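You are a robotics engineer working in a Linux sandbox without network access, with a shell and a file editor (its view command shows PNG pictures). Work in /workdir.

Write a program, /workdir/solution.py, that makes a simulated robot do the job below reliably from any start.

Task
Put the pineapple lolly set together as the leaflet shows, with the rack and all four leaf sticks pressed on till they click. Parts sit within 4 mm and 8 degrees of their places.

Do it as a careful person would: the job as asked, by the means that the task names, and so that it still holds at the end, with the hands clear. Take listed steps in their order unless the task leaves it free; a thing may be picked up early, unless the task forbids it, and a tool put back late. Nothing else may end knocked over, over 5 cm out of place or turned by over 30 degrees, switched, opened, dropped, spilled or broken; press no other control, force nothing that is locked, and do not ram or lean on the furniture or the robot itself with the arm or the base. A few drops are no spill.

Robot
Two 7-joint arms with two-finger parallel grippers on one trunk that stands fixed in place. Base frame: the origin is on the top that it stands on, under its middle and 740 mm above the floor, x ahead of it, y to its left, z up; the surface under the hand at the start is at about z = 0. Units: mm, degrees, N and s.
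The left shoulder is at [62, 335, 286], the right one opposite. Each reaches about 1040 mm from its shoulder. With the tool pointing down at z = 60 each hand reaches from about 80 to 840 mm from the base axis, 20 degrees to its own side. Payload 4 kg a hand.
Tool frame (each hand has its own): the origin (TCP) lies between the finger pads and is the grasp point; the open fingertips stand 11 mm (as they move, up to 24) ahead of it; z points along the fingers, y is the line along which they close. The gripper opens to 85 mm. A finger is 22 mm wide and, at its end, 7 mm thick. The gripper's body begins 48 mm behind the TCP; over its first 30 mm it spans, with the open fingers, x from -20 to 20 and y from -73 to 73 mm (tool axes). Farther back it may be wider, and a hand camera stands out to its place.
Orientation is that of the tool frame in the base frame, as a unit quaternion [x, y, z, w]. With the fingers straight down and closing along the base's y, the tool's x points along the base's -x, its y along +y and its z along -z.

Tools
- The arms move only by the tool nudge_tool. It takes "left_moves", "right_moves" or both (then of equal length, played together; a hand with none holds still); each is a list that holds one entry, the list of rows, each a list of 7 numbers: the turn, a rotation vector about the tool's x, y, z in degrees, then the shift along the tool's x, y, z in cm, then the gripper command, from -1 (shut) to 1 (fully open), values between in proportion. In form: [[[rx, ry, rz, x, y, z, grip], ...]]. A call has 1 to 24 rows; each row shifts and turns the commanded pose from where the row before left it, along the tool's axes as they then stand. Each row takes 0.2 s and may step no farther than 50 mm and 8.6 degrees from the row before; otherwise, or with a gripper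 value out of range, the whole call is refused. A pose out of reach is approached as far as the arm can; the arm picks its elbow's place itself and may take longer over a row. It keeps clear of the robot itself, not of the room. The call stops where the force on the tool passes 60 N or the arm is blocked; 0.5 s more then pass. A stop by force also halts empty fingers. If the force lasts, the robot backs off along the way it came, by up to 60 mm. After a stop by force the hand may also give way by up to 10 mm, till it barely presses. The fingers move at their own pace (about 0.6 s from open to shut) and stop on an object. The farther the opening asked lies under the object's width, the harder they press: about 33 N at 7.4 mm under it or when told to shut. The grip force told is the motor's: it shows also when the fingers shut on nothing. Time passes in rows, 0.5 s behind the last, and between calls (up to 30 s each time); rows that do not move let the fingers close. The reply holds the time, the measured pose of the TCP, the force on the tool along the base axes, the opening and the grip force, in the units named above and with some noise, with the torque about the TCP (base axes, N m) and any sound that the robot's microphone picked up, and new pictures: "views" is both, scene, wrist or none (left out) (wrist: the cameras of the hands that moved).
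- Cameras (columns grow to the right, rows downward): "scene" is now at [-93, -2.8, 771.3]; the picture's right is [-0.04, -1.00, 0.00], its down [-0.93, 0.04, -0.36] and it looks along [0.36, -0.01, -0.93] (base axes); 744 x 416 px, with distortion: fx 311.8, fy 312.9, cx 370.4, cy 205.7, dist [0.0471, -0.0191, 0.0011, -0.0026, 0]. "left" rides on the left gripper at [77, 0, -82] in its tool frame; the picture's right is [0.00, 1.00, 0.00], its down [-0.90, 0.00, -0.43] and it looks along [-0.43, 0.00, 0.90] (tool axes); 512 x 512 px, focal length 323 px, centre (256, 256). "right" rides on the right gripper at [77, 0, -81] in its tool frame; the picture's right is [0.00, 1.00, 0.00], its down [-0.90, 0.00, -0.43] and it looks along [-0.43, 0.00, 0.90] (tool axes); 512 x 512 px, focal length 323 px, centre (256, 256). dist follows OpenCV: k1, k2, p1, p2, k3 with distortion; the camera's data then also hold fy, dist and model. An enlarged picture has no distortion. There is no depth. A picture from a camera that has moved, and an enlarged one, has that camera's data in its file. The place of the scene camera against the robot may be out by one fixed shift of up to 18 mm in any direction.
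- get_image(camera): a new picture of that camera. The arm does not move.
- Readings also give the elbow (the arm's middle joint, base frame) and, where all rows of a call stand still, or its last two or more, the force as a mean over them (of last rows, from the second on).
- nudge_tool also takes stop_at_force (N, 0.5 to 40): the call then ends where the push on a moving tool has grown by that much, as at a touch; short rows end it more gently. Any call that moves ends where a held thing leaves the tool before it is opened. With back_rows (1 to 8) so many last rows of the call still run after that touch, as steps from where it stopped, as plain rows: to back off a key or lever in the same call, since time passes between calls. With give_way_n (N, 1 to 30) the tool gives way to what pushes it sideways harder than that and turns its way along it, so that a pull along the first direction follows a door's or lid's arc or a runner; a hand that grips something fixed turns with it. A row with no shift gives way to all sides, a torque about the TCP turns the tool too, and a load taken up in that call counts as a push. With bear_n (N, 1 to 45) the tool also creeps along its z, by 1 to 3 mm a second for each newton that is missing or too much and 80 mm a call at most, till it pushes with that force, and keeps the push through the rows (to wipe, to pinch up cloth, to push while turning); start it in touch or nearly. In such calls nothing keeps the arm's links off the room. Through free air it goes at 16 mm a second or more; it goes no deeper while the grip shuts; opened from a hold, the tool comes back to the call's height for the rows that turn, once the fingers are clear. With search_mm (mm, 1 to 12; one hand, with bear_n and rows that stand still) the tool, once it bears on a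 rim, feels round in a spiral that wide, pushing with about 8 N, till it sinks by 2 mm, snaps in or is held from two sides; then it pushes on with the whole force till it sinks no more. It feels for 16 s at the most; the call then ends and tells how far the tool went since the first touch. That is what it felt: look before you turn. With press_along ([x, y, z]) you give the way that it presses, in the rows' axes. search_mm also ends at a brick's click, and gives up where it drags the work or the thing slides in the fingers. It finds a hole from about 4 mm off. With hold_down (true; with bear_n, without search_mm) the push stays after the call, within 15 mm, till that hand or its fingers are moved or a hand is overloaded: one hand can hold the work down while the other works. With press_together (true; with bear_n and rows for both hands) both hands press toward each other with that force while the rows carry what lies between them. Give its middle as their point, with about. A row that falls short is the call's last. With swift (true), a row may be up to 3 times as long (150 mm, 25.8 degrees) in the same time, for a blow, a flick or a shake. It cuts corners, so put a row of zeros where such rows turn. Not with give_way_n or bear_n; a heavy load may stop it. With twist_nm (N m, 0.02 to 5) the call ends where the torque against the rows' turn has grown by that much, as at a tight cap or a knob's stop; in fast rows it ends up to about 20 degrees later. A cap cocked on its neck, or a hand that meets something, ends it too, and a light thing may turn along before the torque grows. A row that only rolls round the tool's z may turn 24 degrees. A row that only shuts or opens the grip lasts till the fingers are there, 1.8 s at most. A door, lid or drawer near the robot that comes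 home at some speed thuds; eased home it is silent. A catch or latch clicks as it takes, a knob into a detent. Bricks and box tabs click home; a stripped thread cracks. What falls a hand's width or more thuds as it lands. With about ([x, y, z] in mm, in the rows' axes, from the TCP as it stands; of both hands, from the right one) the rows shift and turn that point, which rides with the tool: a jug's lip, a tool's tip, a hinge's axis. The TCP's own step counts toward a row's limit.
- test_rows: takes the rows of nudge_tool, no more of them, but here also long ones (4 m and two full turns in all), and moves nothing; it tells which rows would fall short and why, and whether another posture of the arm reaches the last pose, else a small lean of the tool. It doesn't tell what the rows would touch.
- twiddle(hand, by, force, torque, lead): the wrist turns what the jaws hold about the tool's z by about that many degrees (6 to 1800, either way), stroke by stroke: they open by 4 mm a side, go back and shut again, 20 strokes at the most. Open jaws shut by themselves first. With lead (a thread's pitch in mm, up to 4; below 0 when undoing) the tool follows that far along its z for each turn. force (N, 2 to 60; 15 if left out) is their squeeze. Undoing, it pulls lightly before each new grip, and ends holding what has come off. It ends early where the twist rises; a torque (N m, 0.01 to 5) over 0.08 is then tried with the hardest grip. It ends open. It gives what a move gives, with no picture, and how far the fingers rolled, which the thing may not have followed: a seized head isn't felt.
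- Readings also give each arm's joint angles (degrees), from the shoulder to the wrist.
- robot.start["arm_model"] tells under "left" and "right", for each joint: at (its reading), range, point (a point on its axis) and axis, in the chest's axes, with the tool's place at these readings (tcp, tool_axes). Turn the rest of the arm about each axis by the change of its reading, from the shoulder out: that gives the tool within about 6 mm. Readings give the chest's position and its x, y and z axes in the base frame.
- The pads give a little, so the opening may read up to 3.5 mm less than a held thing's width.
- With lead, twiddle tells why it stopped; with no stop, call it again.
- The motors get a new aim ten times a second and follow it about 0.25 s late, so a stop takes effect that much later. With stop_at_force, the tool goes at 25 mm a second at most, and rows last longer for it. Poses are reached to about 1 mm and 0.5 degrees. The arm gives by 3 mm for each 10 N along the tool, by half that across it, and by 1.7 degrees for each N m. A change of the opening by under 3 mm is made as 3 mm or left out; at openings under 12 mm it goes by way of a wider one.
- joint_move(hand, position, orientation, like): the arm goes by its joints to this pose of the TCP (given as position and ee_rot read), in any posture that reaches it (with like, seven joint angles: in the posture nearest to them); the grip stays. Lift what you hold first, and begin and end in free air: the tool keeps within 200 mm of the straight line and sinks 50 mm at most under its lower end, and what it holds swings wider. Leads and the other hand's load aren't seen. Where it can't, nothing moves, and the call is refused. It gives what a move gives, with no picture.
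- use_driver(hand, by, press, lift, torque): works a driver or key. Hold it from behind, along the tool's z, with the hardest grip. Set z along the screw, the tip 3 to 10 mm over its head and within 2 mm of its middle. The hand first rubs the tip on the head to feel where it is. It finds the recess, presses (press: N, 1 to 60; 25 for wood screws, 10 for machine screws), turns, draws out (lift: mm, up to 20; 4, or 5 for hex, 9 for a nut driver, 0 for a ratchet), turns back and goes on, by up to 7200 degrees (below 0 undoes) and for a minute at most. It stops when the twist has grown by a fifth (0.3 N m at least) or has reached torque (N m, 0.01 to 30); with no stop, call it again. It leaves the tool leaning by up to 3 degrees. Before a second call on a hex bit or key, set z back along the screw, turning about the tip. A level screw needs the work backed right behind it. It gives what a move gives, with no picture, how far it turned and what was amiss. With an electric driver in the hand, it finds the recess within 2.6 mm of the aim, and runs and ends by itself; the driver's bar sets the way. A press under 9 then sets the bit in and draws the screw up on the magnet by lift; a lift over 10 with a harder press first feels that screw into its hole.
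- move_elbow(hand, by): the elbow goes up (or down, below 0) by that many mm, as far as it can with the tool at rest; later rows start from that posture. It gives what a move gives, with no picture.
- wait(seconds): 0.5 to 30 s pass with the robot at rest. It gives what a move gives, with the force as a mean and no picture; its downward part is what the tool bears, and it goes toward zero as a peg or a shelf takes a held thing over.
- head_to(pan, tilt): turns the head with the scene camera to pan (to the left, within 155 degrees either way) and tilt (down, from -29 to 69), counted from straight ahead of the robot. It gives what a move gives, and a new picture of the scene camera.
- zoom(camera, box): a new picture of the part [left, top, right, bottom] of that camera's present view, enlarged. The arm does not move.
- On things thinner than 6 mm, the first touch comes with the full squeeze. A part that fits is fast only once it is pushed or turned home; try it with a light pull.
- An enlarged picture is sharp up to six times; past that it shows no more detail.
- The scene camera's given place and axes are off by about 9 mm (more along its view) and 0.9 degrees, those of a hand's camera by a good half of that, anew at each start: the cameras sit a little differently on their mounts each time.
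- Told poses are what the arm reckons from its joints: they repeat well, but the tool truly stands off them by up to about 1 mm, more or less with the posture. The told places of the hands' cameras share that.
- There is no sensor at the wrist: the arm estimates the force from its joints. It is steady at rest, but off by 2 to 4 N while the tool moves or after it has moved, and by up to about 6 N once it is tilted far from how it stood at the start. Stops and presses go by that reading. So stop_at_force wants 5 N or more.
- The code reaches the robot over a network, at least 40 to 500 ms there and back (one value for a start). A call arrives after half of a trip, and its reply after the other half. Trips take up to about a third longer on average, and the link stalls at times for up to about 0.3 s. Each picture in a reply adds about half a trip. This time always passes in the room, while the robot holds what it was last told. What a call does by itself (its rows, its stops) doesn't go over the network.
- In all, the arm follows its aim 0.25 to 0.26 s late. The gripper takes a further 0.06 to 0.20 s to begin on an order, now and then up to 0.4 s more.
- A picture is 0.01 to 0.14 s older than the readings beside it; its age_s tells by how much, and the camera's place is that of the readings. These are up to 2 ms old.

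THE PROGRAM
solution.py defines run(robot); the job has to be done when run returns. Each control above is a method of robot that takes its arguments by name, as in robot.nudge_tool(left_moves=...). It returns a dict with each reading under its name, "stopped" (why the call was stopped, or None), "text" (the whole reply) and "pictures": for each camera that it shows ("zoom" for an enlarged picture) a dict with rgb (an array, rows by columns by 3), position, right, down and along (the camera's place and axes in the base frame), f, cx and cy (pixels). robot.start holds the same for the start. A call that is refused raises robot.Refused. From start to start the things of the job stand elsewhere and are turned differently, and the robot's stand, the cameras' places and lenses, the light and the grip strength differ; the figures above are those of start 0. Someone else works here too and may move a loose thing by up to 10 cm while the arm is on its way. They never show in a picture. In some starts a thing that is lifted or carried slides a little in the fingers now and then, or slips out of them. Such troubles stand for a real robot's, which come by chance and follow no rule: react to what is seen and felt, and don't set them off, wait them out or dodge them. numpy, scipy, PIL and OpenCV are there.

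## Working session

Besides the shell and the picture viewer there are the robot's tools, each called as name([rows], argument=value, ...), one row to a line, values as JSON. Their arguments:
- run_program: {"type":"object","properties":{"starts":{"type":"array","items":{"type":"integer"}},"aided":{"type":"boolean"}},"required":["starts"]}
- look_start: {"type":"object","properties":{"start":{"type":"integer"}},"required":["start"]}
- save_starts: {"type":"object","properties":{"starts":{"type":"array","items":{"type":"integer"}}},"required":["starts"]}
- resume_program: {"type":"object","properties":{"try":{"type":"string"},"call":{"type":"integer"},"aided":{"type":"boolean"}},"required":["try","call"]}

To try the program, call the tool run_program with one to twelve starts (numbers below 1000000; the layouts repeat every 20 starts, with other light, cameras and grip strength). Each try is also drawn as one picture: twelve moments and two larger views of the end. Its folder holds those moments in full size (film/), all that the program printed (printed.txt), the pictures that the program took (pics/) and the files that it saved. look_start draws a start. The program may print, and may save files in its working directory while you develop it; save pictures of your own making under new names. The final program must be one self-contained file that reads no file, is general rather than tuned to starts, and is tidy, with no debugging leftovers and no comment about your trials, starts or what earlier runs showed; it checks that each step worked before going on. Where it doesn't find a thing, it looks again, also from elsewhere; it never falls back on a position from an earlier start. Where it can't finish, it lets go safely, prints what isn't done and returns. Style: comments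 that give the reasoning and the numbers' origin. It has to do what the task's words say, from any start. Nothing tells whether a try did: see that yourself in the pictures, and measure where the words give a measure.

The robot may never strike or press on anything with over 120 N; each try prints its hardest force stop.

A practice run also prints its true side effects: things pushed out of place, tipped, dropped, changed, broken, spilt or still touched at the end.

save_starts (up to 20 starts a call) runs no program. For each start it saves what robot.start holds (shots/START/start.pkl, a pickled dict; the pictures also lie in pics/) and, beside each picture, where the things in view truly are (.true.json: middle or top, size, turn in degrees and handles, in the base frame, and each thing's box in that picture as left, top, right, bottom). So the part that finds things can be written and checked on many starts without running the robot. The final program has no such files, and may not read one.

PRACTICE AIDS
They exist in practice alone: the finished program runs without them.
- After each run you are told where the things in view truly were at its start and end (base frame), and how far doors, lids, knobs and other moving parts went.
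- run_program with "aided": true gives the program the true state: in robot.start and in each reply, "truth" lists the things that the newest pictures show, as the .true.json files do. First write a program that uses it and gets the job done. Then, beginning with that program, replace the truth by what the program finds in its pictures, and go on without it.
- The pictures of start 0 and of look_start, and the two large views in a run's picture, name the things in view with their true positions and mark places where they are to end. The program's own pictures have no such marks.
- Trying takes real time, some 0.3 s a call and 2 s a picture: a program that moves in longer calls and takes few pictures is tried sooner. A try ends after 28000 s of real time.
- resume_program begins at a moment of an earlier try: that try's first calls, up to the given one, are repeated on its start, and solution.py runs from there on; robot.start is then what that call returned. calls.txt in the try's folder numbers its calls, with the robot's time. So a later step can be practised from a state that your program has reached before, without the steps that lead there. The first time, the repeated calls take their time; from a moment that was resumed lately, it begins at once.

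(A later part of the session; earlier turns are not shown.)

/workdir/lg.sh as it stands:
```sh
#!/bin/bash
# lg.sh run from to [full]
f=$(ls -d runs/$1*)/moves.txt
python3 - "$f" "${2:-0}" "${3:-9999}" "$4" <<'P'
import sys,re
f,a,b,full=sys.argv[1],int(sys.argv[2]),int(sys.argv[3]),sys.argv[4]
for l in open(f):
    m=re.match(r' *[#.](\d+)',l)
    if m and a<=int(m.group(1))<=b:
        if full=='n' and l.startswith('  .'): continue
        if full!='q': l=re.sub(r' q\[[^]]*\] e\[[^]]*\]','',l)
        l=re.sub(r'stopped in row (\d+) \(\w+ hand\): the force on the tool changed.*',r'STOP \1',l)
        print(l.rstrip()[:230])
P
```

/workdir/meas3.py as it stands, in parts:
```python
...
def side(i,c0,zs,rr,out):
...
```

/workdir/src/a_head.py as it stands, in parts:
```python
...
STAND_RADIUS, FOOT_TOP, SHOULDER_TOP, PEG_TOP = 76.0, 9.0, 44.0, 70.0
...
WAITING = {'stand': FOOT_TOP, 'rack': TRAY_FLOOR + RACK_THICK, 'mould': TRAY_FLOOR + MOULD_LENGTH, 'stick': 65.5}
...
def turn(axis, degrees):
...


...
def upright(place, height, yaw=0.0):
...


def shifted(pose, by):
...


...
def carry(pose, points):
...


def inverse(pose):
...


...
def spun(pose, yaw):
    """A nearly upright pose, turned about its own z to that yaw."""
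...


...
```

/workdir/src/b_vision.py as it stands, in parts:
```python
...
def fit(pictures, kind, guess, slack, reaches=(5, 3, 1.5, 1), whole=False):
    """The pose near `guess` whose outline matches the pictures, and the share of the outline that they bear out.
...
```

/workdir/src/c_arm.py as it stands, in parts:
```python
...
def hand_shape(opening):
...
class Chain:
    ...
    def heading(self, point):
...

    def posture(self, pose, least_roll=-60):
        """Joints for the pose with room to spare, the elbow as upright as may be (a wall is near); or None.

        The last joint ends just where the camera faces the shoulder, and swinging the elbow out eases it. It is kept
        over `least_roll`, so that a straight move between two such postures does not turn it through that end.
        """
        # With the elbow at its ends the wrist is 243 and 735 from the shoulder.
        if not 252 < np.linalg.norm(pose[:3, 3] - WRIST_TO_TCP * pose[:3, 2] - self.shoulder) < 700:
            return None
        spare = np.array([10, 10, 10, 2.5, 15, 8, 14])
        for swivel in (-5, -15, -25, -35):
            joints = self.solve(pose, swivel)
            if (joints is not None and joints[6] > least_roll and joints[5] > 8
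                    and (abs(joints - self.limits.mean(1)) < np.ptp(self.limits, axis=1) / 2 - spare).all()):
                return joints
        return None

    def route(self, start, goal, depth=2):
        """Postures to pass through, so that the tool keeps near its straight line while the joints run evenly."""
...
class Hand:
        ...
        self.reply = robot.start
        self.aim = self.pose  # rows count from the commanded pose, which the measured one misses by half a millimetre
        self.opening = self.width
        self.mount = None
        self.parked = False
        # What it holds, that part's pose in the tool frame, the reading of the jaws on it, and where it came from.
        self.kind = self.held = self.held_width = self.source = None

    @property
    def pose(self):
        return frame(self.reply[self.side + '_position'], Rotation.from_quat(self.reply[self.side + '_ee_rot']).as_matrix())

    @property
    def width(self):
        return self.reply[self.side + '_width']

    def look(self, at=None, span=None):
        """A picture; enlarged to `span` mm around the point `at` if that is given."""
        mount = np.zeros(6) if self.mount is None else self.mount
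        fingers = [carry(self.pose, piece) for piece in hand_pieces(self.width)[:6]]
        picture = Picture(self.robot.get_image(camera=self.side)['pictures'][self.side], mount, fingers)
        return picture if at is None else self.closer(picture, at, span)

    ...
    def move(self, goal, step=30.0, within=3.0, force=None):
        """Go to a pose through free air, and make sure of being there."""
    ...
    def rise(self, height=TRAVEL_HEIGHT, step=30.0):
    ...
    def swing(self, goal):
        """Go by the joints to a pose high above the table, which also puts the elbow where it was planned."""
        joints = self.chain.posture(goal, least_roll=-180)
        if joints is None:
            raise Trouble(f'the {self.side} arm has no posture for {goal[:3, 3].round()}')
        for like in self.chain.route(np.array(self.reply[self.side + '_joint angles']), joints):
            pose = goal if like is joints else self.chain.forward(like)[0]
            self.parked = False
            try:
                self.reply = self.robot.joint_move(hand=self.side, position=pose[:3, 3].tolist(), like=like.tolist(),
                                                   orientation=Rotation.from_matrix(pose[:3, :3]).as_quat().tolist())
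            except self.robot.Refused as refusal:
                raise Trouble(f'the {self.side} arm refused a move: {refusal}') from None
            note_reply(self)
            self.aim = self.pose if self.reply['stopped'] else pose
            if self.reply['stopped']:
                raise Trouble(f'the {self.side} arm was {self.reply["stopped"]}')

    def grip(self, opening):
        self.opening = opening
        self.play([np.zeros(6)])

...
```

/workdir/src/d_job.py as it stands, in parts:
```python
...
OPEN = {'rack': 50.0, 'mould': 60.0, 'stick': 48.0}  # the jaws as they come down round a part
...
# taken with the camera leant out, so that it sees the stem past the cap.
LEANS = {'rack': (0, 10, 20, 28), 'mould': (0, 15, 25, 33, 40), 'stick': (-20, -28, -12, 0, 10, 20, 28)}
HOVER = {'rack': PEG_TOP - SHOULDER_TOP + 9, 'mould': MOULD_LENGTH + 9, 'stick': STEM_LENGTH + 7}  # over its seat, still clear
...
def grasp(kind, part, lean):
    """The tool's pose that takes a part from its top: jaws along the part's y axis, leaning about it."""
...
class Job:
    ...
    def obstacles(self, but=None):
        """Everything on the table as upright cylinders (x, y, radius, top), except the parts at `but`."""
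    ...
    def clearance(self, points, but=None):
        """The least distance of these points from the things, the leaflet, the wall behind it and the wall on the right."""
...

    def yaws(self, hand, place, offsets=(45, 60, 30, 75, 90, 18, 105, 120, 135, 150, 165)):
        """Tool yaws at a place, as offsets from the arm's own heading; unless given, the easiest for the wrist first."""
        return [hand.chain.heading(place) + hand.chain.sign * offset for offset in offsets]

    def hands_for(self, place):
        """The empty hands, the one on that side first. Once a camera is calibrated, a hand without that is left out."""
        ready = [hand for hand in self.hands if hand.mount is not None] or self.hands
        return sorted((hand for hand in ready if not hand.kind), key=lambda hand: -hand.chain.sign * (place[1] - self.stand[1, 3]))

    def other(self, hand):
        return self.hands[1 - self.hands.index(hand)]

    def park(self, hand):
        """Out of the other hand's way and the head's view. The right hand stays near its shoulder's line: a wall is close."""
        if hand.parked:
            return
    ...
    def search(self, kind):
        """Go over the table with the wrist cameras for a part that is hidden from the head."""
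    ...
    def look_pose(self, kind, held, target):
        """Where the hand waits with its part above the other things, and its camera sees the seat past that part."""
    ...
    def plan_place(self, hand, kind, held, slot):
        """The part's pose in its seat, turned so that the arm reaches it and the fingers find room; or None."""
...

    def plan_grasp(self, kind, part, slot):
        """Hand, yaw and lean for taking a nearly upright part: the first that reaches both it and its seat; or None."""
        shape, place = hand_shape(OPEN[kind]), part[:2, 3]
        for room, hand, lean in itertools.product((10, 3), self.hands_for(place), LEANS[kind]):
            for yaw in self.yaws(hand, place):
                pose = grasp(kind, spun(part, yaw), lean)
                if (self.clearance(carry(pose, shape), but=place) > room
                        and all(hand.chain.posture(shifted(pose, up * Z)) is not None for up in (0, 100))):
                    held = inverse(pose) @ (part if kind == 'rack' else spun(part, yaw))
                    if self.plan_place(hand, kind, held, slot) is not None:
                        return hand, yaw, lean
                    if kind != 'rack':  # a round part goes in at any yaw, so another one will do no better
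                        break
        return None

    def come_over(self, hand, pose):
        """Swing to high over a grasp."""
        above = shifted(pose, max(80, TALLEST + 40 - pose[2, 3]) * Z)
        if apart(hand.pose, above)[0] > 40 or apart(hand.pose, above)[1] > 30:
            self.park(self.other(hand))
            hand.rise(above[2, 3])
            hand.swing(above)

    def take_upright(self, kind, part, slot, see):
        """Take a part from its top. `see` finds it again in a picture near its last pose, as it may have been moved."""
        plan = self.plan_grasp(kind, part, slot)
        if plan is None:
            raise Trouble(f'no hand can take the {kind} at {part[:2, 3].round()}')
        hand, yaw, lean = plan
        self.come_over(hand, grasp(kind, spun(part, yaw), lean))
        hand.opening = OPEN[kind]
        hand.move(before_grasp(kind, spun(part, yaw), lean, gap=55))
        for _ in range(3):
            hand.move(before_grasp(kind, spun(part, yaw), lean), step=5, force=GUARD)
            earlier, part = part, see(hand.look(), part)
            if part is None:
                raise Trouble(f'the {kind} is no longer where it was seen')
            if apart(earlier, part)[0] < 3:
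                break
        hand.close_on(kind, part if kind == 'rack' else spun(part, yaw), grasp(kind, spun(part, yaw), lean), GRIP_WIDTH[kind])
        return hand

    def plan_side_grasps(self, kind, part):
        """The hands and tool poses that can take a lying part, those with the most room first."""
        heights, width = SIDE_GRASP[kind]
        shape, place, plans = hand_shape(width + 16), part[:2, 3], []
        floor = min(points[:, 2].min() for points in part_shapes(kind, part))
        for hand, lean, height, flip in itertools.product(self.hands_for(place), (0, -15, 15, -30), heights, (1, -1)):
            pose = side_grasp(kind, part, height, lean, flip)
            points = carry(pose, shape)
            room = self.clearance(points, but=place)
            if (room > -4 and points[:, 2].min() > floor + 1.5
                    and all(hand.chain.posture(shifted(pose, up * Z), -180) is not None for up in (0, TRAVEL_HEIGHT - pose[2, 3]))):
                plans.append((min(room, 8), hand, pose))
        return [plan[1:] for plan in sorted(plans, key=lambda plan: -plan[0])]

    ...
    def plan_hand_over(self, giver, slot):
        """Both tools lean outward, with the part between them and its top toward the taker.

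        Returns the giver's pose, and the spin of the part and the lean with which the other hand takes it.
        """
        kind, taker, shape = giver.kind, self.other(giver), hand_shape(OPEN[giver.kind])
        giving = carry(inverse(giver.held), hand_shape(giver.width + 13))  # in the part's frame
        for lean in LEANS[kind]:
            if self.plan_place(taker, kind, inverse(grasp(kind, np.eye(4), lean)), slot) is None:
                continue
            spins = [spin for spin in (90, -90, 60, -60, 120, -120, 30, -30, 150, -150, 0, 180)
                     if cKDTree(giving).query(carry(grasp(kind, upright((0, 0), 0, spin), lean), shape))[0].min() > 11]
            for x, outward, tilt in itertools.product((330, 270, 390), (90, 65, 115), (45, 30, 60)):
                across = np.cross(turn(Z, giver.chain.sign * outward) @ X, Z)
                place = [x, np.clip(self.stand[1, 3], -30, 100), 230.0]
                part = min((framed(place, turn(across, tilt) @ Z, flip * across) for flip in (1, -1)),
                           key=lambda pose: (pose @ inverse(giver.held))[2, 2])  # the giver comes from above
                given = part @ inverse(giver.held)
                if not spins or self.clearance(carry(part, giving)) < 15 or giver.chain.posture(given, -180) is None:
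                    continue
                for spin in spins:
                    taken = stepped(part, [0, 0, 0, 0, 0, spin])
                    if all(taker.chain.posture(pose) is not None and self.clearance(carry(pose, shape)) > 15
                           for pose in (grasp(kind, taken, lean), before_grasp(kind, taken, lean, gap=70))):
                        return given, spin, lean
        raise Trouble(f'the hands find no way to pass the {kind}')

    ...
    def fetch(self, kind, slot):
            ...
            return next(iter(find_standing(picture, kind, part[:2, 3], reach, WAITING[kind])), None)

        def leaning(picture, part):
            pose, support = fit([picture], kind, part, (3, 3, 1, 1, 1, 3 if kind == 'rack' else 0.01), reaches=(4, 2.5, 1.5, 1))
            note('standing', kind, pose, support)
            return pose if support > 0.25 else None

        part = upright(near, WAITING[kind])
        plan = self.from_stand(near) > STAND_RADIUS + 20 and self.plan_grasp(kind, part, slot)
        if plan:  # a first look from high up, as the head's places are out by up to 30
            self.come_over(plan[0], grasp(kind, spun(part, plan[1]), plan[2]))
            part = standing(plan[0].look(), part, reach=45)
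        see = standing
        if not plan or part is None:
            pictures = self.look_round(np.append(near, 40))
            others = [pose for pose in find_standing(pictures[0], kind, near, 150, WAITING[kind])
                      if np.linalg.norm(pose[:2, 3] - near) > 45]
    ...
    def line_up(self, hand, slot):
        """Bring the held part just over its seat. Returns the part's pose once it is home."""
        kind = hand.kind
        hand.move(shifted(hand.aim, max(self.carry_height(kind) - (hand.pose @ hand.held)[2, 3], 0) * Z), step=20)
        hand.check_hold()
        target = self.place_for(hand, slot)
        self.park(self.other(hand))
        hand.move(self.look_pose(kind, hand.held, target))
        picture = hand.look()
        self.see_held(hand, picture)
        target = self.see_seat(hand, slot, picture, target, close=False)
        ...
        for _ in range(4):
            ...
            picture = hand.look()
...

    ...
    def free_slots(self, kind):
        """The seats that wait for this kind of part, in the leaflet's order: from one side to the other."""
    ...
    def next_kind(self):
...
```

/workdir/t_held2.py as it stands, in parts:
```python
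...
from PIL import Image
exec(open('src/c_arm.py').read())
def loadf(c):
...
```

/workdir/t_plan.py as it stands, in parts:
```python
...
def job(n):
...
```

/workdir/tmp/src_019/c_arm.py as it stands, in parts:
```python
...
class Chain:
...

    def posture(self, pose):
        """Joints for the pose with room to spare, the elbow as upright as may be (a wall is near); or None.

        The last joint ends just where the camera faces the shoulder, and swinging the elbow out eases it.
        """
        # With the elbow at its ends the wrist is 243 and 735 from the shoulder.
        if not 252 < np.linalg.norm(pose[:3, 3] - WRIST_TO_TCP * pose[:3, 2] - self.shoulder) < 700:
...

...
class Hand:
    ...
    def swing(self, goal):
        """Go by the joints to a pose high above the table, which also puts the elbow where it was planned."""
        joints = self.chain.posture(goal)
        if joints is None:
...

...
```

```bash
cd /workdir && grep -m2 "would meet" runs/021_start48/moves.txt | cut -c1-400; grep -n "would meet" -r runs/021_start48/calls.txt runs/021_start48/printed.txt | head -3; ./lg.sh 021_start48 228 285 q | cut -c1-190; cat t_plan.py
```

```text
  .148 l t246.7 [174.0, -305.7, 119.5] y10 q[65, 60, -8, 49, -18, 77, 105] e[217, 2, 497] F[0.2, -0.8, 0.9] w59.9 left hand out of reach, approached as far as the arm can: row 8 (row 8: the arm would meet
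  .150 l t248.2 [174.0, -305.8, 119.8] y10 q[65, 60, -8, 49, -18, 77, 105] e[217, 2, 497] F[0.2, -0.8, 0.6] w59.9 left hand out of reach, approached as far as the arm can: row 1 (row 1: the arm would meet
  .228 l t370.8 [328.1, 197.6, 233.3] y8 q[12, 5, -15, 117, 2, 59, 144] e[93, 328, 705] F[0.1, 1.5, -0.7] w85.3
  .229 l t373.2 [296.5, -4.4, 207.0] y-30 q[49, 20, -7, 102, 3, 58, 152] e[159, 224, 681] F[0.7, 2.0, -1.0] w85.3
  .231 l t377.4 [297.6, -14.5, 206.6] y35 q[52, 21, -4, 100, 2, 59, 88] e[156, 214, 679] F[-0.6, 0.4, 0.0] w85.3
  .233 l t381.6 [305.9, -18.1, 206.5] y100 q[50, 22, -5, 99, 2, 60, 23] e[164, 212, 676] F[-0.6, -0.4, 0.0] w85.3
#234 set <[304.59  -8.89  49.77] y11.8 t0.0> 0.71
#234 inspect mould [-0.18 -0.18  0.23] 1.00 0.75
#234 inspect mould [ 0.11 -0.58  0.21] 0.98 0.75
#234 inspect mould [ 0.08  0.96 -0.2 ] 0.96 0.84
#234 inspected [mould mould None mould] rack:[] mould:[[ 173.9 -301.5]] stick:[[ 348.37 -323.22] [ 355.21 -203.64] [ 270.97 -318.08] [ 277.14 -198.27]]
  .235 l t386.8 [174.0, -301.2, 164.6] y10 q[66, 57, -7, 47, -19, 81, 104] e[210, 13, 518] F[-0.1, 0.8, -0.5] w85.3
#236 standing mould <[ 174.65 -305.47   74.91] y0.0 t0.0> 0.99 ERR [ 0.7  0.5 -1.1] true yaw -3.0 tilt 0
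  .237 l t387.8 [174.1, -305.1, 149.5] y10 q[66, 58, -8, 47, -19, 80, 104] e[212, 8, 510] F[-0.9, -0.5, -0.3] w59.9
  .238 l t390.0 [175.1, -305.3, 118.9] y10 q[65, 60, -8, 49, -18, 77, 106] e[217, 3, 499] F[-1.0, -1.0, 1.1] w59.9 left hand out of reach, approached as far as the arm can: row 8 (row 8: the
  .239 l t390.8 [175.1, -305.4, 119.2] y10 q[65, 60, -8, 49, -18, 77, 106] e[217, 3, 499] F[-1.2, -0.9, 1.1] w59.9
  .240 l t391.5 [175.1, -305.4, 119.1] y10 q[65, 60, -8, 49, -18, 77, 106] e[217, 3, 499] F[-1.1, -0.8, 1.2] w59.9 left hand out of reach, approached as far as the arm can: row 1 (row 1: the
  .241 l t392.3 [175.1, -305.4, 119.1] y10 q[65, 60, -8, 49, -18, 77, 106] e[217, 3, 499] F[-1.0, -0.9, 1.2] w59.9
  .242 l t393.1 [175.0, -305.4, 119.1] y10 q[65, 60, -8, 49, -18, 77, 106] e[217, 3, 499] F[-1.1, -0.9, 1.0] w59.9 left hand out of reach, approached as far as the arm can: row 1 (row 1: the
  .243 l t393.9 [175.1, -305.4, 119.1] y10 q[65, 60, -8, 49, -18, 77, 106] e[217, 3, 499] F[-1.1, -0.8, 1.4] w59.9
#243 trouble the left arm fell short by 12 mm
  .244 l t394.6 [175.1, -305.4, 119.1] y10 q[65, 60, -8, 49, -18, 77, 106] e[217, 3, 499] F[-1.2, -0.8, 1.1] w59.9
  .245 r t395.4 [359.8, -389.3, 260.2] y-56 q[-18, 3, -7, 112, 1, 65, 135] e[82, -343, 706] F[0.2, 0.2, 0.5] w54.8
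  .246 l t397.0 [174.7, -305.1, 199.5] y10 q[68, 56, -2, 42, -23, 87, 104] e[197, 11, 523] F[-1.0, -0.7, -0.6] w59.9
  .247 l t400.6 [267.3, 47.7, 229.4] y1 q[34, 16, -14, 105, -6, 65, 134] e[156, 273, 692] F[-0.2, -1.5, -0.1] w59.9
  .248 l t403.6 [359.4, 400.4, 260.4] y57 q[-10, 3, 4, 112, 0, 64, 137] e[83, 339, 706] F[-0.1, -1.3, -1.4] w59.9
  .249 r t404.5 [359.8, -389.3, 260.2] y-56 q[-18, 3, -7, 112, 1, 65, 135] e[82, -343, 706] F[0.2, -0.1, 0.3] w54.8
#251 survey <[304.59  -8.89   9.  ] y11.8 t0.0> <[444. -71.   0.] y-1.0 t0.0> rack:[] mould:[[ 178.72 -309.5 ]] stick:[[ 361.33 -210.56] [ 354.95 -331.22] [ 282.72 -205.13] [ 276.78 -325.73]
  .252 l t407.2 [359.6, 400.0, 260.4] y57 q[-10, 3, 4, 112, 0, 64, 137] e[83, 339, 706] F[0.0, -1.6, -1.3] w85.3
  .253 l t409.4 [327.6, 197.5, 233.9] y7 q[20, 4, -8, 117, 2, 59, 145] e[91, 325, 705] F[1.2, 1.6, -0.6] w85.3
  .254 l t411.3 [296.6, -4.8, 206.7] y-30 q[49, 20, -7, 102, 3, 59, 152] e[159, 223, 681] F[-0.7, 0.0, -1.5] w85.3
  .256 l t415.5 [297.0, -14.1, 206.5] y35 q[53, 21, -3, 100, 2, 59, 88] e[154, 214, 679] F[-0.1, -0.8, -0.6] w85.3
  .258 l t419.7 [306.0, -17.9, 206.7] y100 q[51, 22, -5, 99, 2, 60, 23] e[163, 211, 676] F[-1.2, 0.7, -0.1] w85.3
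#259 set <[304.59  -9.    49.89] y11.8 t0.0> 0.72
#259 inspect mould [-0.11 -0.05  0.05] 1.00 0.77
#259 inspect mould [ 0.1  -0.48  0.05] 0.97 0.76
#259 inspect mould [ 0.07  1.02 -0.09] 0.96 0.84
#259 inspected [mould mould None mould] rack:[] mould:[[ 178.72 -309.5 ]] stick:[[ 361.33 -210.56] [ 354.95 -331.22] [ 282.72 -205.13] [ 276.78 -325.73]]
  .260 l t423.6 [333.1, 190.8, 233.4] y72 q[24, 5, -4, 116, 1, 59, 80] e[96, 320, 705] F[0.1, -1.2, -0.7] w85.3
  .261 l t427.2 [360.4, 400.2, 260.4] y58 q[-16, 4, -2, 112, 0, 64, 136] e[83, 342, 706] F[-0.2, -2.5, -1.5] w85.3
  .262 r t428.7 [268.6, -348.8, 212.7] y-44 q[-31, 11, -21, 119, -2, 71, 145] e[122, -374, 700] F[0.9, -1.3, -0.6] w54.8
  .263 r t430.2 [178.3, -309.4, 164.6] y-33 q[-45, 26, -36, 130, -2, 66, 155] e[182, -460, 667] F[2.5, 0.0, 0.7] w54.3
#264 standing mould <[ 173.34 -304.86   75.49] y0.0 t0.0> 0.99 ERR [-0.7  1.1 -0.5] true yaw -3.0 tilt 0
  .265 r t431.7 [173.4, -304.8, 150.7] y-31 q[-42, 28, -36, 132, 0, 62, 154] e[198, -464, 660] F[2.8, 0.0, 0.4] w60.5
  .266 r t434.1 [173.1, -304.5, 107.2] y-31 q[-39, 36, -33, 134, 3, 53, 152] e[243, -488, 630] F[1.4, 0.3, 1.5] w60.5
#267 standing mould <[ 173.2  -305.16   76.03] y-0.0 t0.0> 0.98 ERR [-0.8  0.8  0. ] true yaw -3.0 tilt 0
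  .268 r t436.0 [172.8, -304.8, 79.1] y-31 q[-37, 41, -30, 134, 6, 47, 151] e[272, -500, 607] F[1.4, -1.7, 1.9] w60.5
  .269 r t437.7 [172.9, -305.2, 79.2] y-30 q[-37, 41, -30, 134, 6, 47, 151] e[273, -499, 607] F[0.7, -1.0, 0.7] w41.6
  .270 r t439.5 [173.6, -305.6, 194.3] y-30 q[-46, 21, -39, 128, -3, 72, 156] e[156, -441, 680] F[1.3, -0.9, 0.4] w41.6
  .271 r t442.5 [372.6, -36.3, 193.0] y-22 q[3, 48, -40, 80, -5, 82, 122] e[371, -321, 569] F[0.6, -0.3, 0.8] w41.6
#272 held mould <[-1.2   0.22 -0.04] y-0.0 t0.0> <[371.86 -35.58 189.79] y-22.0 t0.3> 0.56 ERR [-1.1  1.3 -0.2] true yaw 5.0 tilt 0
#272 set <[303.07  -7.61  49.06] y11.8 t0.0> 0.48
#272 standing rack <[303.07  -7.61  49.06] y11.8 t0.0> 0.48 ERR [-0.9  1.4  0.1] true yaw 12.0 tilt 0
  .273 r t444.2 [278.4, -47.4, 193.8] y-22 q[0, 39, -43, 100, -10, 70, 123] e[323, -336, 614] F[1.7, -0.1, 0.9] w41.6
  .274 r t445.9 [279.0, -47.3, 165.2] y-22 q[1, 42, -42, 101, -8, 66, 123] e[340, -333, 600] F[2.0, -1.1, 0.7] w41.6
#275 held mould <[0.55 0.19 0.79] y0.0 t0.0> <[278.85 -46.6  162.78] y-22.2 t0.2> 0.65 ERR [-0.1  1.3  0.8] true yaw 5.0 tilt 0
#275 set <[303.43  -7.51  49.09] y11.9 t0.0> 0.53
#275 hover 1.10 0.16
  .276 r t450.6 [278.4, -47.1, 88.1] y-22 q[3, 51, -39, 104, -4, 56, 125] e[383, -321, 555] F[-0.1, -1.5, 0.0] w41.6
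  .277 r t452.3 [279.2, -47.1, 84.2] y-22 q[3, 51, -39, 104, -4, 56, 125] e[386, -320, 552] F[1.5, -0.5, 1.3] w41.6 STOP 5
#277 left 0.78 False
  .278 r t453.2 [279.2, -47.1, 84.2] y-22 q[3, 51, -39, 104, -4, 56, 125] e[386, -320, 552] F[1.5, -0.3, 0.7] w54.3
  .279 r t454.6 [278.9, -47.8, 200.6] y-22 q[-1, 39, -44, 99, -9, 71, 121] e[322, -341, 615] F[0.7, 0.7, -1.1] w54.3
  .280 r t456.9 [280.6, -126.9, 187.7] y-36 q[23, 21, -25, 109, 8, 67, 92] e[202, -277, 679] F[0.4, 0.9, -1.7] w54.3
  .281 r t459.2 [282.1, -205.0, 175.0] y-44 q[48, 6, -5, 133, 28, 47, 62] e[92, -302, 704] F[0.3, 1.2, -1.0] w54.3
#282 standing stick <[ 280.91 -206.39   65.08] y0.0 t0.0> 1.00 ERR [-0.1  0.6 -1.4] true yaw -3.0 tilt 0
  .283 r t460.7 [281.0, -206.2, 177.9] y-44 q[48, 5, -5, 133, 28, 48, 62] e[90, -305, 705] F[1.0, -0.3, 0.0] w48.3
  .284 r t463.0 [281.0, -206.6, 134.7] y-44 q[49, 12, -4, 138, 34, 38, 53] e[121, -267, 697] F[1.7, 0.5, 0.1] w48.3
#285 standing stick <[ 281.05 -206.5    65.36] y-0.0 t0.0> 1.00 ERR [ 0.   0.5 -1.1] true yaw -3.0 tilt 0
import pickle,json,glob,time,sys
def note(*a): pass
def note_reply(*a): pass
exec(''.join(open(f'/workdir/src/{f}.py').read() for f in ('a_head','b_vision','c_arm','d_job')))
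np.set_printoptions(precision=0,suppress=True,linewidth=200)
class R:
    def __init__(s,n): s.start=pickle.load(open(f'shots/{n}/start.pkl','rb'))
def things(n):
    out={}
    for f in glob.glob(f'shots/{n}/pics/*.true.json'):
        for t in json.load(open(f))['things']: out[(t['name'],*t['centre'])]=t
    return list(out.values())
def layout(n):
    T={}
    for m in [k for k in (n,n+20) if glob.glob(f'shots/{k}')]:
        for t in things(m): T[(t['name'],*t['centre'])]=t
    return lambda name:[t for t in T.values() if t['name']==name]
def job(n):
    J=Job(R(n)); g=layout(n)
    st=g('lolly stand')[0]; J.stand=upright(st['centre'],FOOT_TOP,st['yaw']); l=g('leaflet')[0]; J.leaflet=upright(np.array(l['centre'][:2])-[85,0],0,l['yaw']+90)
    return J,g
if __name__=='__main__':
  for n in range(20):
    J,g=job(n); t=time.time()
    for k,name in (('rack','lolly rack'),('mould','lolly mould'),('stick','leaf stick')): J.loose[k]=[np.array(t['centre'][:2]) for t in g(name)]
    J.holders=list(J.loose["stick"]); out=[]
    while J.next_kind():
        kind=J.next_kind(); slot=J.free_slots(kind)[0]; P=J.loose[kind]
        if not P: out.append('none'); 
        else:
            i=max(range(len(P)),key=lambda i:P[i][1])
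            try:
                h,yaw,lean=J.plan_grasp(kind,upright(P[i],WAITING[kind]),slot); out.append(f"{kind[0]}{h.side[0].upper()}{lean}/{h.chain.sign*(yaw-h.chain.heading(P[i])):.0f}")
            except TypeError as e: out.append('FAIL')
            del P[i]
        if kind=='rack': J.rack_on=True
        else: J.slots[slot]=kind
    print(n,J.stand[:2,3],*out,round(time.time()-t,1))
```

```bash
cd /workdir && ./lg.sh 019_start8 0 1 n; ls runs | grep start8; for r in $(ls runs | grep 'start8$'); do echo $r; grep -E "^  \.[0-9]+ r .*w41" runs/$r/moves.txt 2>/dev/null | head -12 | cut -c1-150; done | tail -40
```

```text
018_start8
020_start8
018_start8
020_start8ls: cannot access 'runs/019_start8*': No such file or directory
Traceback (most recent call last):
  File "<stdin>", line 3, in <module>
FileNotFoundError: [Errno 2] No such file or directory: '/moves.txt'
```

```bash
cd /workdir && cat > t_dbg.py <<'E'
from t_plan import *
J,g=job(8)
J.rack_on=True; J.slots=['mould','mould',None,'mould']
J.stand=upright([304.6,-9],9,11.8); J.leaflet=upright([441,-68],0,-1)
J.loose['stick']=[np.array(p) for p in [[359.5,-207.6],[353.2,-328.4],[281.2,-202.8],[274.8,-322.8]]]; J.holders=list(J.loose['stick'])
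P=np.array([177.4,-306.7]); J.loose['mould']=[P]
h=J.hands[1]; part=upright(P,WAITING['mould']); shape=hand_shape(60)
print(h.chain.points[:2], h.chain.heading(P))
for lean in (-25,-15,0,8,15,25,33,40):
    row=[]
    for off in (0,18,30,45,60,75,90,105,120,135,150,165,180,210,240,270,300,330):
        yaw=h.chain.heading(P)+h.chain.sign*off
        pose=grasp('mould',spun(part,yaw),lean)
        c=J.clearance(carry(pose,shape),but=P)
        a=[h.chain.posture(shifted(pose,up*Z)) is not None for up in (0,100)]
        pl=J.plan_place(h,'mould',inverse(pose)@spun(part,yaw),2) is not None
        row.append(f"{c:4.0f}{'a' if a[0] else '-'}{'b' if a[1] else '-'}{'p' if pl else '-'}")
    print(f'{lean:3d}',*row)
E
python3 t_dbg.py
```

```text
[[  60. -330.  158.]
 [  61. -335.  286.]] 13.815786919020182
-25  -45--p  -46--p  -42--p  -16--p  -10--p    1--p    7--p   10-bp   12-bp   11-bp   12abp   10abp    7abp    4abp   11-bp    7--p   -7--p  -33--p
-15  -45--p  -46--p  -42--p  -16--p   -5--p    1--p    7--p    7--p   13-bp   18-bp   18-bp   21-bp   21-bp   21-bp   17-bp    7--p   -4--p  -32--p
  0  -25--p  -29--p  -36--p  -16--p    4--p    4--p    7--p    4--p    6--p   10--p   13--p   22--p   28--p   16--p    8--p    7--p    6--p  -32--p
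  8  -14--p  -18--p  -26--p  -16--p    4--p    6--p    7--p    4--p   -0--p   -3--p  -15--p  -11--p   -6--p  -15--p    1--p    7--p    9--p  -26--p
 15   -3--p   -8--p  -16--p  -13-bp    4-bp    9--p    7--p    4--p   -4--p   -4--p  -28--p  -35--p  -30--p  -36--p   -5--p    7--p    9--p  -17--p
 25   14a-p   10a-p    1a-p   -3-bp    5-bp   11-bp    7--p    4--p   -7--p  -11--p  -28--p  -44--p  -45--p  -37--p  -10--p    7--p    9--p   -2a-p
 33   21a-p   21a-p   16a-p    9abp    9abp  -15-bp  -25-bp  -22--p  -25--p  -17--p  -28--p  -44--p  -45--p  -37--p  -12--p    7--p   11a-p    8a-p
 40   11a--   11a--   11ab-   11ab-  -12ab-  -41ab-  -54-b-  -52---  -53---  -37---  -28---  -44---  -45---  -37---  -12---    7---   16a--    6a--
```

```bash
cd /workdir && cat > t_moved.py <<'E'
import glob,re,numpy as np
for d in sorted(glob.glob('runs/01[6-9]*')+glob.glob('runs/021*')):
    try: L=open(d+'/moves.txt').read().splitlines()
    except: continue
    for i,l in enumerate(L):
        if 'no longer where' in l or 'not where it was' in l:
            k=re.search(r'the (\w+) is',l).group(1)
            prev=[x for x in L[:i] if re.match(rf'#\d+ standing {k}',x) and float(re.search(r'> (\S+)',x).group(1))>.5]
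            nxt=[x for x in L[i:] if re.match(rf'#\d+ standing {k}',x) and float(re.search(r'> (\S+)',x).group(1))>.5]
            sv=[x for x in L[i:] if 'survey' in x][0]
            f=lambda x:np.array(re.search(r'<\[([^]]*)\]',x).group(1).split(),float)[:2]
            print(d,k,f(prev[-1]).round() if prev else None,'->',f(nxt[0]).round() if nxt else None, sv[sv.index(k+':'):][:90])
E
python3 t_moved.py
```

```text
runs/018_start10 mould [180. -77.] -> [ 181. -167.] mould:[[ 213.21 -122.39] [ 187.89 -167.72]] stick:[[358.72 -56.96] [ 361.21 -175.38] [280.
runs/018_start5 mould [ 229. -145.] -> [294. -80.] mould:[[305.86 -70.81]] stick:[[407.65 -25.56] [ 412.36 -142.76] [330.86 -28.35] [ 335.86 
runs/019_start11 mould [226. 202.] -> [233. 287.] mould:[[236.31 289.2 ] [ 234.77 -141.37] [ 234.31 -232.68]] stick:[[ 410.9  -125.16] [ 410
runs/019_start14 mould [ 184. -229.] -> [ 229. -188.] mould:[[ 234.55 -188.08]] stick:[[ 362.32 -122.47] [ 361.02 -240.29] [ 284.54 -122.08] [ 2
runs/019_start23 rack [311. 373.] -> [281. 373.] rack:[[285.69 373.97]] mould:[[187.55 414.98] [182.67 329.53] [188.97 -41.73] [ 188.62 -13
runs/019_start25 mould [234. 311.] -> [320. 345.] mould:[[324.97 347.62] [227.73 -61.47] [ 230.21 -154.6 ]] stick:[[406.72 -40.03] [ 410.4  
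runs/021_start40 mould [180. 165.] -> [266. 214.] mould:[[270.83 216.59] [ 181.38 -172.8 ] [ 181.3  -264.56]] stick:[[ 359.21 -158.1 ] [ 357
runs/021_start41 mould [ 181. -180.] -> [ 236. -251.] mould:[[ 241.12 -248.5 ] [ 186.42 -267.42]] stick:[[ 358.96 -157.49] [ 360.49 -276.34] [ 2
runs/021_start46 rack [356. 282.] -> [326. 284.] rack:[[332.02 286.23]] mould:[[228.63 320.66] [234.65 231.9 ] [ 237.01 -133.96] [ 237.2  -
runs/021_start47 mould [ 183. -281.] -> [ 237. -241.] mould:[[ 238.25 -241.  ]] stick:[[ 359.11 -172.69] [ 358.33 -292.67] [ 280.98 -171.36] [ 2
```

```bash
cd /workdir && time python3 t_plan.py; nproc
```

```text
0 [277.  -1.] rL0/45 mL25/45 mL15/45 mR15/45 mR25/45 sR-20/60 sR-20/45 sR-20/90 sR-20/45 0.1
1 [288. -19.] rL0/45 mL25/45 mL15/45 mR15/45 mR25/45 sR-20/45 sR-20/60 sR-20/45 sR-20/90 0.1
2 [255.  34.] rL0/45 mL15/45 mL15/45 mR0/45 mR15/45 sR-20/45 sR-20/45 sR-20/45 sR-20/60 0.1
3 [255. 165.] rL0/45 mL25/45 mL40/45 mR0/45 mR0/45 sR-20/45 sR-20/45 sR-20/45 sR-20/60 0.1
4 [318. -23.] rL0/45 mL25/45 mL15/45 mR15/30 mR33/30 sR-20/75 sR-20/45 sR-20/90 sR-20/45 0.2
5 [392. 125.] rL0/45 mL15/45 mL15/45 mR0/45 mR0/45 sR-20/45 sR-20/45 sR-20/45 sR-20/45 0.1
6 [195.  52.] rL0/45 mL25/45 mL15/45 mR0/45 mR15/45 sR-20/45 sR-20/45 sR-20/45 sR-20/60 0.1
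7 [269. -23.] rL0/45 mL25/45 mL15/45 mR15/45 mR25/45 sR-20/45 sR-20/60 sR-20/45 sR-20/90 0.1
8 [305. -10.] rL0/45 mL25/45 mL15/45 mR25/45 mR40/45 sR-20/75 sR-20/45 sR-20/90 sR-20/60 0.2
9 [274.   7.] rL0/45 mL25/45 mL15/45 mR15/45 mR25/45 sR-20/45 sR-20/60 sR-20/45 sR-20/90 0.1
10 [225.  85.] rL0/45 mL33/45 mL25/45 mR0/45 mR15/45 sR-20/45 sR-20/45 sR-20/45 sR-20/60 0.2
11 [222.  26.] rL0/45 mL15/30 mL15/45 mR0/45 mR15/45 sR-20/45 sR-20/45 sR-20/45 sR-20/60 0.1
12 [282. -18.] rL0/45 mL25/45 mL15/45 mR15/45 mR33/45 sR-20/45 sR-20/60 sR-20/45 sR-20/90 0.2
13 [301. -42.] rL0/45 mL25/45 mL15/45 mR25/45 mR40/45 sR-20/75 sR-20/45 sR-20/90 sR-20/60 0.2
14 [203.  37.] rL0/45 mL40/45 mL15/45 mR15/45 mR25/45 sR-20/45 sR-20/45 sR-20/45 sR-20/75 0.2
15 [282. -21.] rL0/45 mL25/45 mL15/45 mR15/30 mR33/45 sR-20/45 sR-20/75 sR-20/45 sR-20/90 0.2
16 [267. -18.] rL0/45 mL25/45 mL15/45 mR15/45 mR25/45 sR-20/45 sR-20/60 sR-20/45 sR-20/90 0.1
17 [266.  -9.] rL0/45 mL25/45 mL15/45 mR15/45 mR25/45 sR-20/45 sR-20/60 sR-20/45 sR-20/90 0.1
18 [263.   2.] rL0/45 mL33/45 mL15/45 mR15/45 mR25/45 sR-20/45 sR-20/60 sR-20/45 sR-20/90 0.2
19 [251.  84.] rL0/45 mL33/45 mL25/45 mR0/45 mR15/45 sR-20/45 sR-20/45 sR-20/45 sR-20/75 0.2
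2
real	0m3.554s
user	0m3.609s
sys	0m0.090s
```

```bash
cd /workdir && python3 - <<'E'
import re
p='src/d_job.py'; s=open(p).read()
old=s[s.index("    def hands_for(self, place):"):s.index("    def other(self, hand):")]
new='''    def hands_for(self, place):
        """The empty hands that may work at a place, the one on that side first.

        Within 220 of a shoulder there is no room for the other arm. Once a camera is calibrated, a hand without that
        is left out.
        """
        ready = [hand for hand in self.hands if hand.mount is not None] or self.hands
        free = [hand for hand in ready if not hand.kind and np.linalg.norm(place[:2] - self.other(hand).chain.shoulder[:2]) > 220]
        return sorted(free, key=lambda hand: -hand.chain.sign * (place[1] - self.stand[1, 3]))

'''
s=s.replace(old,new)
open(p,'w').write(s)
E
cat > t_mc.py <<'E'
from t_plan import *
import collections
rng=np.random.default_rng(int(sys.argv[1])); stat=collections.Counter(); N=int(sys.argv[2]); MOVE=len(sys.argv)>3
for it in range(N):
    n=it%20; J,g=job(n)
    sh={s:rng.uniform(-12,12,2) for s in (1,-1)}; y0=J.stand[1,3]
    for k,name in (('rack','lolly rack'),('mould','lolly mould'),('stick','leaf stick')):
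        J.loose[k]=[np.array(t['centre'][:2])+sh[1 if t['centre'][1]>y0 else -1]+rng.normal(0,2,2) for t in g(name)]
    J.stand=upright(J.stand[:2,3]+rng.uniform(-12,12,2),FOOT_TOP,rng.uniform(0,90))
    J.holders=list(J.loose["stick"]); which=rng.integers(0,5) if MOVE else -1; step=0
    while J.next_kind():
        kind=J.next_kind(); slot=J.free_slots(kind)[0]; P=J.loose[kind]
        if P:
            i=max(range(len(P)),key=lambda i:P[i][1]); moved=''
            if step==which:
                R={'rack':75,'mould':21}[kind]; O=J.obstacles(but=P[i])
                for _ in range(500):
                    q=P[i]+rng.uniform(30,100)*turn(Z,rng.uniform(0,360))[:2,0]
                    if (np.linalg.norm(O[:,:2]-q,axis=1)-O[:,2]-R).min()>8 and q[0]>P[i][0]-(30 if kind=='rack' else 12) and q[0]+R<J.leaflet[0,3]-5 and q[1]>-370: P[i]=q; moved='moved'; break
            r=J.plan_grasp(kind,upright(P[i],WAITING[kind]),slot)
            if r is None: stat[kind,moved,'FAIL']+=1; print('FAIL',n,kind,moved,P[i],'stand',J.stand[:2,3],J.slots,[np.round(p-P[i]) for k in J.loose for p in J.loose[k] if 1<np.linalg.norm(p-P[i])<110])
            else:
                h,yaw,lean=r; stat[kind,moved,h.side[0],lean]+=1
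            del P[i]
        step+=1
        if kind=='rack': J.rack_on=True
        else: J.slots[slot]=kind
for k in sorted(stat,key=str): print(k,stat[k])
E
(python3 t_mc.py 0 200 > tmp/mc0.txt &  python3 t_mc.py 1 200 m > tmp/mc1.txt; wait); cat tmp/mc0.txt | cut -c1-230; echo; cut -c1-260 tmp/mc1.txt
```

```text
FAIL 8 mould  [ 166. -301.] stand [316. -16.] ['mould', 'mould', None, 'mould'] [array([100., -20.])]
('mould', '', 'FAIL') 1
('mould', '', 'l', 0) 1
('mould', '', 'l', 15) 195
('mould', '', 'l', 25) 140
('mould', '', 'l', 33) 44
('mould', '', 'l', 40) 20
('mould', '', 'r', 0) 92
('mould', '', 'r', 15) 160
('mould', '', 'r', 25) 73
('mould', '', 'r', 33) 52
('mould', '', 'r', 40) 22
('rack', '', 'l', 0) 197
('rack', '', 'l', 10) 3
('stick', '', 'r', -20) 800

FAIL 4 mould moved [ 232. -234.] stand [329. -16.] ['mould', None, None, 'mould'] [array([-68., -62.]), array([39., 46.]), array([ 36., -73.])]
FAIL 4 mould moved [ 162. -362.] stand [315. -23.] ['mould', 'mould', None, 'mould'] []
FAIL 12 mould moved [ 207. -362.] stand [283. -17.] ['mould', 'mould', None, 'mould'] [array([68., 66.])]
FAIL 16 mould moved [ 220. -333.] stand [257. -16.] ['mould', 'mould', None, 'mould'] [array([71., 37.])]
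FAIL 12 mould moved [187. 221.] stand [282. -23.] [None, None, None, None] [array([  0., -59.])]
FAIL 15 mould moved [ 249. -228.] stand [276.  -9.] ['mould', None, None, 'mould'] [array([-66., -60.]), array([29., 49.]), array([ 32., -77.])]
FAIL 1 mould moved [ 236. -323.] stand [290. -24.] ['mould', 'mould', None, 'mould'] [array([39., 38.])]
('mould', '', 'l', 15) 162
('mould', '', 'l', 25) 113
('mould', '', 'l', 33) 35
('mould', '', 'l', 40) 14
('mould', '', 'r', 0) 75
('mould', '', 'r', 15) 140
('mould', '', 'r', 25) 51
('mould', '', 'r', 33) 43
('mould', '', 'r', 40) 20
('mould', 'moved', 'FAIL') 7
('mould', 'moved', 'l', 0) 19
('mould', 'moved', 'l', 15) 37
('mould', 'moved', 'l', 25) 14
('mould', 'moved', 'l', 33) 4
('mould', 'moved', 'l', 40) 1
('mould', 'moved', 'r', 0) 25
('mould', 'moved', 'r', 15) 21
('mould', 'moved', 'r', 25) 11
('mould', 'moved', 'r', 33) 4
('mould', 'moved', 'r', 40) 4
('rack', '', 'l', 0) 144
('rack', '', 'l', 10) 3
('rack', 'moved', 'l', 0) 47
('rack', 'moved', 'l', 10) 6
('stick', '', 'r', -20) 800
```

```bash
cd /workdir && python3 - <<'E'
p='src/d_job.py'; s=open(p).read()
s=s.replace("'mould': (0, 15, 25, 33, 40),","'mould': (0, 15, 25, 33, 40, -25, -33, -15),")
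s=s.replace("offsets=(45, 60, 30, 75, 90, 18, 105, 120, 135, 150, 165)):","offsets=(45, 60, 30, 75, 90, 18, *range(105, 345, 15), 5)):")
old=s[s.index("    def plan_grasp(self"):s.index("    def come_over(self")]
new='''    def grasps(self, kind, part, slot):
        """Hand, yaw and lean of ways to take a nearly upright part that also reach its seat, the roomiest first."""
        shape, place = hand_shape(OPEN[kind]), part[:2, 3]
        # The hand's shape is drawn some 3 mm too large, so the last of these rooms is still a fit.
        for room, hand, lean in itertools.product((10, 3, -2), self.hands_for(place), LEANS[kind]):
            for yaw in self.yaws(hand, place):
                pose = grasp(kind, spun(part, yaw), lean)
                if (self.clearance(carry(pose, shape), but=place) > room
                        and all(hand.chain.posture(shifted(pose, up * Z)) is not None for up in (0, 100))):
                    held = inverse(pose) @ (part if kind == 'rack' else spun(part, yaw))
                    if self.plan_place(hand, kind, held, slot) is not None:
                        yield hand, yaw, lean
                        break
                    if kind != 'rack':  # a round part goes in at any yaw, so another one will do no better
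                        break

    def choose(self, ways):
        """The best way, or None. One trouble may be chance; after more of them the later ways get their turn."""
        wanted = max(self.troubles - 1, 0)
        found = list(itertools.islice(ways, wanted + 1))
        return found[wanted % len(found)] if found else None

'''
s=s.replace(old,new)
s=s.replace("plan = self.plan_grasp(kind, part, slot)","plan = self.choose(self.grasps(kind, part, slot))")
s=s.replace("and self.plan_grasp(kind, part, slot)","and self.choose(self.grasps(kind, part, slot))")
open(p,'w').write(s)
p='src/c_arm.py'; s=open(p).read()
old=s[s.index("    def posture(self"):s.index("        # With the elbow at its ends")]
new='''    def posture(self, pose):
        """Joints for the pose with room to spare, the elbow as upright as may be (a wall is near); or None.

        The last joint ends just where the camera faces the shoulder, and swinging the elbow out eases it.
        """
'''
s=s.replace(old,new).replace("joints is not None and joints[6] > least_roll and joints[5] > 8","joints is not None and joints[5] > 8").replace("posture(goal, least_roll=-180)","posture(goal)")
open(p,'w').write(s)
p='src/d_job.py'; s=open(p).read()
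s=s.replace("posture(shifted(pose, up * Z), -180)","posture(shifted(pose, up * Z))").replace("posture(given, -180)","posture(given)")
open(p,'w').write(s)
for p in ('t_mc.py','t_plan.py'):
    s=open(p).read().replace("J.plan_grasp(kind,upright(P[i],WAITING[kind]),slot)","J.choose(J.grasps(kind,upright(P[i],WAITING[kind]),slot))"); open(p,'w').write(s)
E
sed -i "s/stat\[kind,moved,h.side\[0\],lean\]+=1/stat[kind,moved,lean,'far' if h.chain.sign*(yaw-h.chain.heading(P[i]))>170 else '']+=1/" t_mc.py
(python3 t_mc.py 0 200 > tmp/mc0.txt &  python3 t_mc.py 1 300 m > tmp/mc1.txt; wait); cat tmp/mc0.txt | cut -c1-230; echo; cut -c1-260 tmp/mc1.txt
```

```text
('mould', '', 0, '') 93
('mould', '', 15, '') 355
('mould', '', 25, '') 213
('mould', '', 33, '') 95
('mould', '', 40, '') 44
('rack', '', 0, '') 197
('rack', '', 10, '') 3
('stick', '', -20, '') 800

('mould', '', 0, '') 108
('mould', '', 15, '') 448
('mould', '', 25, '') 259
('mould', '', 33, '') 112
('mould', '', 40, '') 48
('mould', 'moved', -15, '') 1
('mould', 'moved', -25, '') 19
('mould', 'moved', -25, 'far') 4
('mould', 'moved', -33, 'far') 1
('mould', 'moved', 0, '') 71
('mould', 'moved', 15, '') 81
('mould', 'moved', 15, 'far') 4
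('mould', 'moved', 25, '') 31
('mould', 'moved', 33, '') 11
('mould', 'moved', 40, '') 2
('rack', '', 0, '') 221
('rack', '', 10, '') 4
('rack', 'moved', 0, '') 68
('rack', 'moved', 10, '') 7
('stick', '', -20, '') 1200
```

```bash
cd /workdir && python3 - <<'E'
p='src/c_arm.py'; s=open(p).read()
s=s.replace('''    def grip(self, opening):''','''    def travel(self, goal):
        """Go straight to a pose above the table; or by the joints and a little higher, where one has far to turn."""
        joints = self.chain.posture(goal)
        if joints is not None and abs(joints - self.joints).max() > 120:
            self.rise(goal[2, 3] + 25)
            self.swing(shifted(goal, 25 * Z))
        self.move(goal)

    def grip(self, opening):''')
s=s.replace('''    def look(self, at=None''','''    @property
    def joints(self):
        return np.array(self.reply[self.side + '_joint angles'])

    def look(self, at=None''').replace("self.chain.route(np.array(self.reply[self.side + '_joint angles']), joints)","self.chain.route(self.joints, joints)")
open(p,'w').write(s)
p='src/d_job.py'; s=open(p).read()
s=s.replace("hand.move(self.look_pose(kind, hand.held, target))","hand.travel(self.look_pose(kind, hand.held, target))")
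open(p,'w').write(s)
E
./lg.sh 020_start3 186 218 n; echo; ./lg.sh 020_start8 66 101 n; echo; ./lg.sh 020_start14 138 178 n; echo;  ./lg.sh 020_start0 0 999 n | grep -E "TESTDROP|lying|trouble|END"
```

```text
#186 standing stick <[284.68 -25.72  65.4 ] y-0.0 t0.0> 0.99 ERR [-0.3 -0.7 -1.1] true yaw 0.0 tilt 0
#190 done TESTDROP stick 1 [295. 190. 206.]
#194 trouble the stick has left the fingers
#202 survey <[251.13 163.86   9.  ] y0.6 t0.0> <[435. 139.   0.] y-2.0 t0.0> rack:[] mould:[] stick:[[356.02 -18.19] [ 353.62 -134.45] [ 278.46 -133.29]]
#210 set <[252.38 165.13  49.46] y0.3 t0.0> 0.51
#210 inspect mould [ 5.72 -5.77  1.74] 0.66 0.25
#210 inspect mould [-1.    0.97 -0.  ] 0.93 0.64
#210 inspect mould [0.01 0.37 1.07] 1.00 0.58
#210 inspect mould [ 1.03 -0.13  0.21] 1.00 0.62
#210 inspected [mould mould mould mould] rack:[] mould:[] stick:[[356.02 -18.19] [ 353.62 -134.45] [ 278.46 -133.29] [337.89 172.8 ]]
#217 standing stick <[325.63 174.11  66.35] y-0.0 t0.0> 0.17 ERR [ 21.6  -8.9 -25.2] true yaw -15.0 tilt 57
#217 lying stick <[312.13 178.54  86.42] y-34.2 t54.6> 0.85 <[312.1  178.81  87.08] y-32.8 t56.8> 0.62 ERR [0.7 0.5 0.3] true yaw -15.0 tilt 57
#217 trouble no hand can take the stick that lies at [312. 179.]

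#68 held mould <[-0.36  0.63  0.28] y0.3 t0.2> <[359.24  17.69 190.03] y26.6 t0.4> 0.74 ERR [-0.   0.8  0. ] true yaw 15.0 tilt 1
#68 set <[303.87  -9.57  50.  ] y11.4 t0.0> 0.76
#69 done TESTDROP mould 2 [345.  22. 195.]
#74 trouble the mould has left the fingers
#82 survey <[303.87  -9.57   9.  ] y11.4 t0.0> <[441. -62.   0.] y0.0 t0.0> rack:[] mould:[[187.76 163.55] [ 187.32 -216.43] [ 183.22 -305.14]] stick:[[ 361.31 -205.13] [ 356.2  -323.71] [ 283.56 -201.49] [ 279.14 -319.69]]
#90 set <[303.67  -9.69  49.96] y11.4 t0.0> 0.72
#90 inspected [None None None None] rack:[] mould:[[187.76 163.55] [ 187.32 -216.43] [ 183.22 -305.14] [312.18  39.72]] stick:[[ 361.31 -205.13] [ 356.2  -323.71] [ 283.56 -201.49] [ 279.14 -319.69]]
#97 standing mould <[294.46  45.93  76.14] y-0.0 t0.0> 0.36 ERR [-23.5  10.9 -27.9] true yaw -10.0 tilt 69
#97 lying mould <[287.3   50.72  81.02] y153.4 t68.9> 0.97 <[287.59  50.34  80.82] y153.1 t69.8> 0.81 ERR [-0.3  0.   0.4] true yaw -10.0 tilt 69
#100 trouble the fingers met something on their way to the mould

#141 done TESTDROP mould 1 [232.   2. 195.]
#145 trouble the mould has left the fingers
#154 survey <[202.95  38.12   9.  ] y12.1 t0.0> <[447.  34.   0.] y-3.0 t0.0> rack:[] mould:[] stick:[[ 362.17 -122.61] [ 360.63 -240.43] [ 284.04 -122.08] [ 283.99 -240.31]]
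#162 set <[202.57  36.46  49.69] y11.4 t0.0> 0.59
#162 inspect mould [ 0.66 -0.29 -0.37] 0.99 0.99
#162 inspect mould [ 0.6  -0.34 -0.14] 1.00 0.98
#162 inspect mould [-0.48  0.07  0.11] 0.98 0.31
#162 inspected [mould mould None mould] rack:[] mould:[] stick:[[ 362.17 -122.61] [ 360.63 -240.43] [ 284.04 -122.08] [ 283.99 -240.31]]
#177 trouble the mould is not where it was seen

#102 done TESTDROP mould 1 [277. -40. 196.]
#106 trouble the mould has left the fingers
#132 lying mould <[275.38 -40.18 121.1 ] y110.7 t1.9> 0.96 <[275.62 -40.5  121.16] y110.7 t0.1> 0.79 ERR [0.7 1.5 0.2] true yaw 6.0 tilt 0
```

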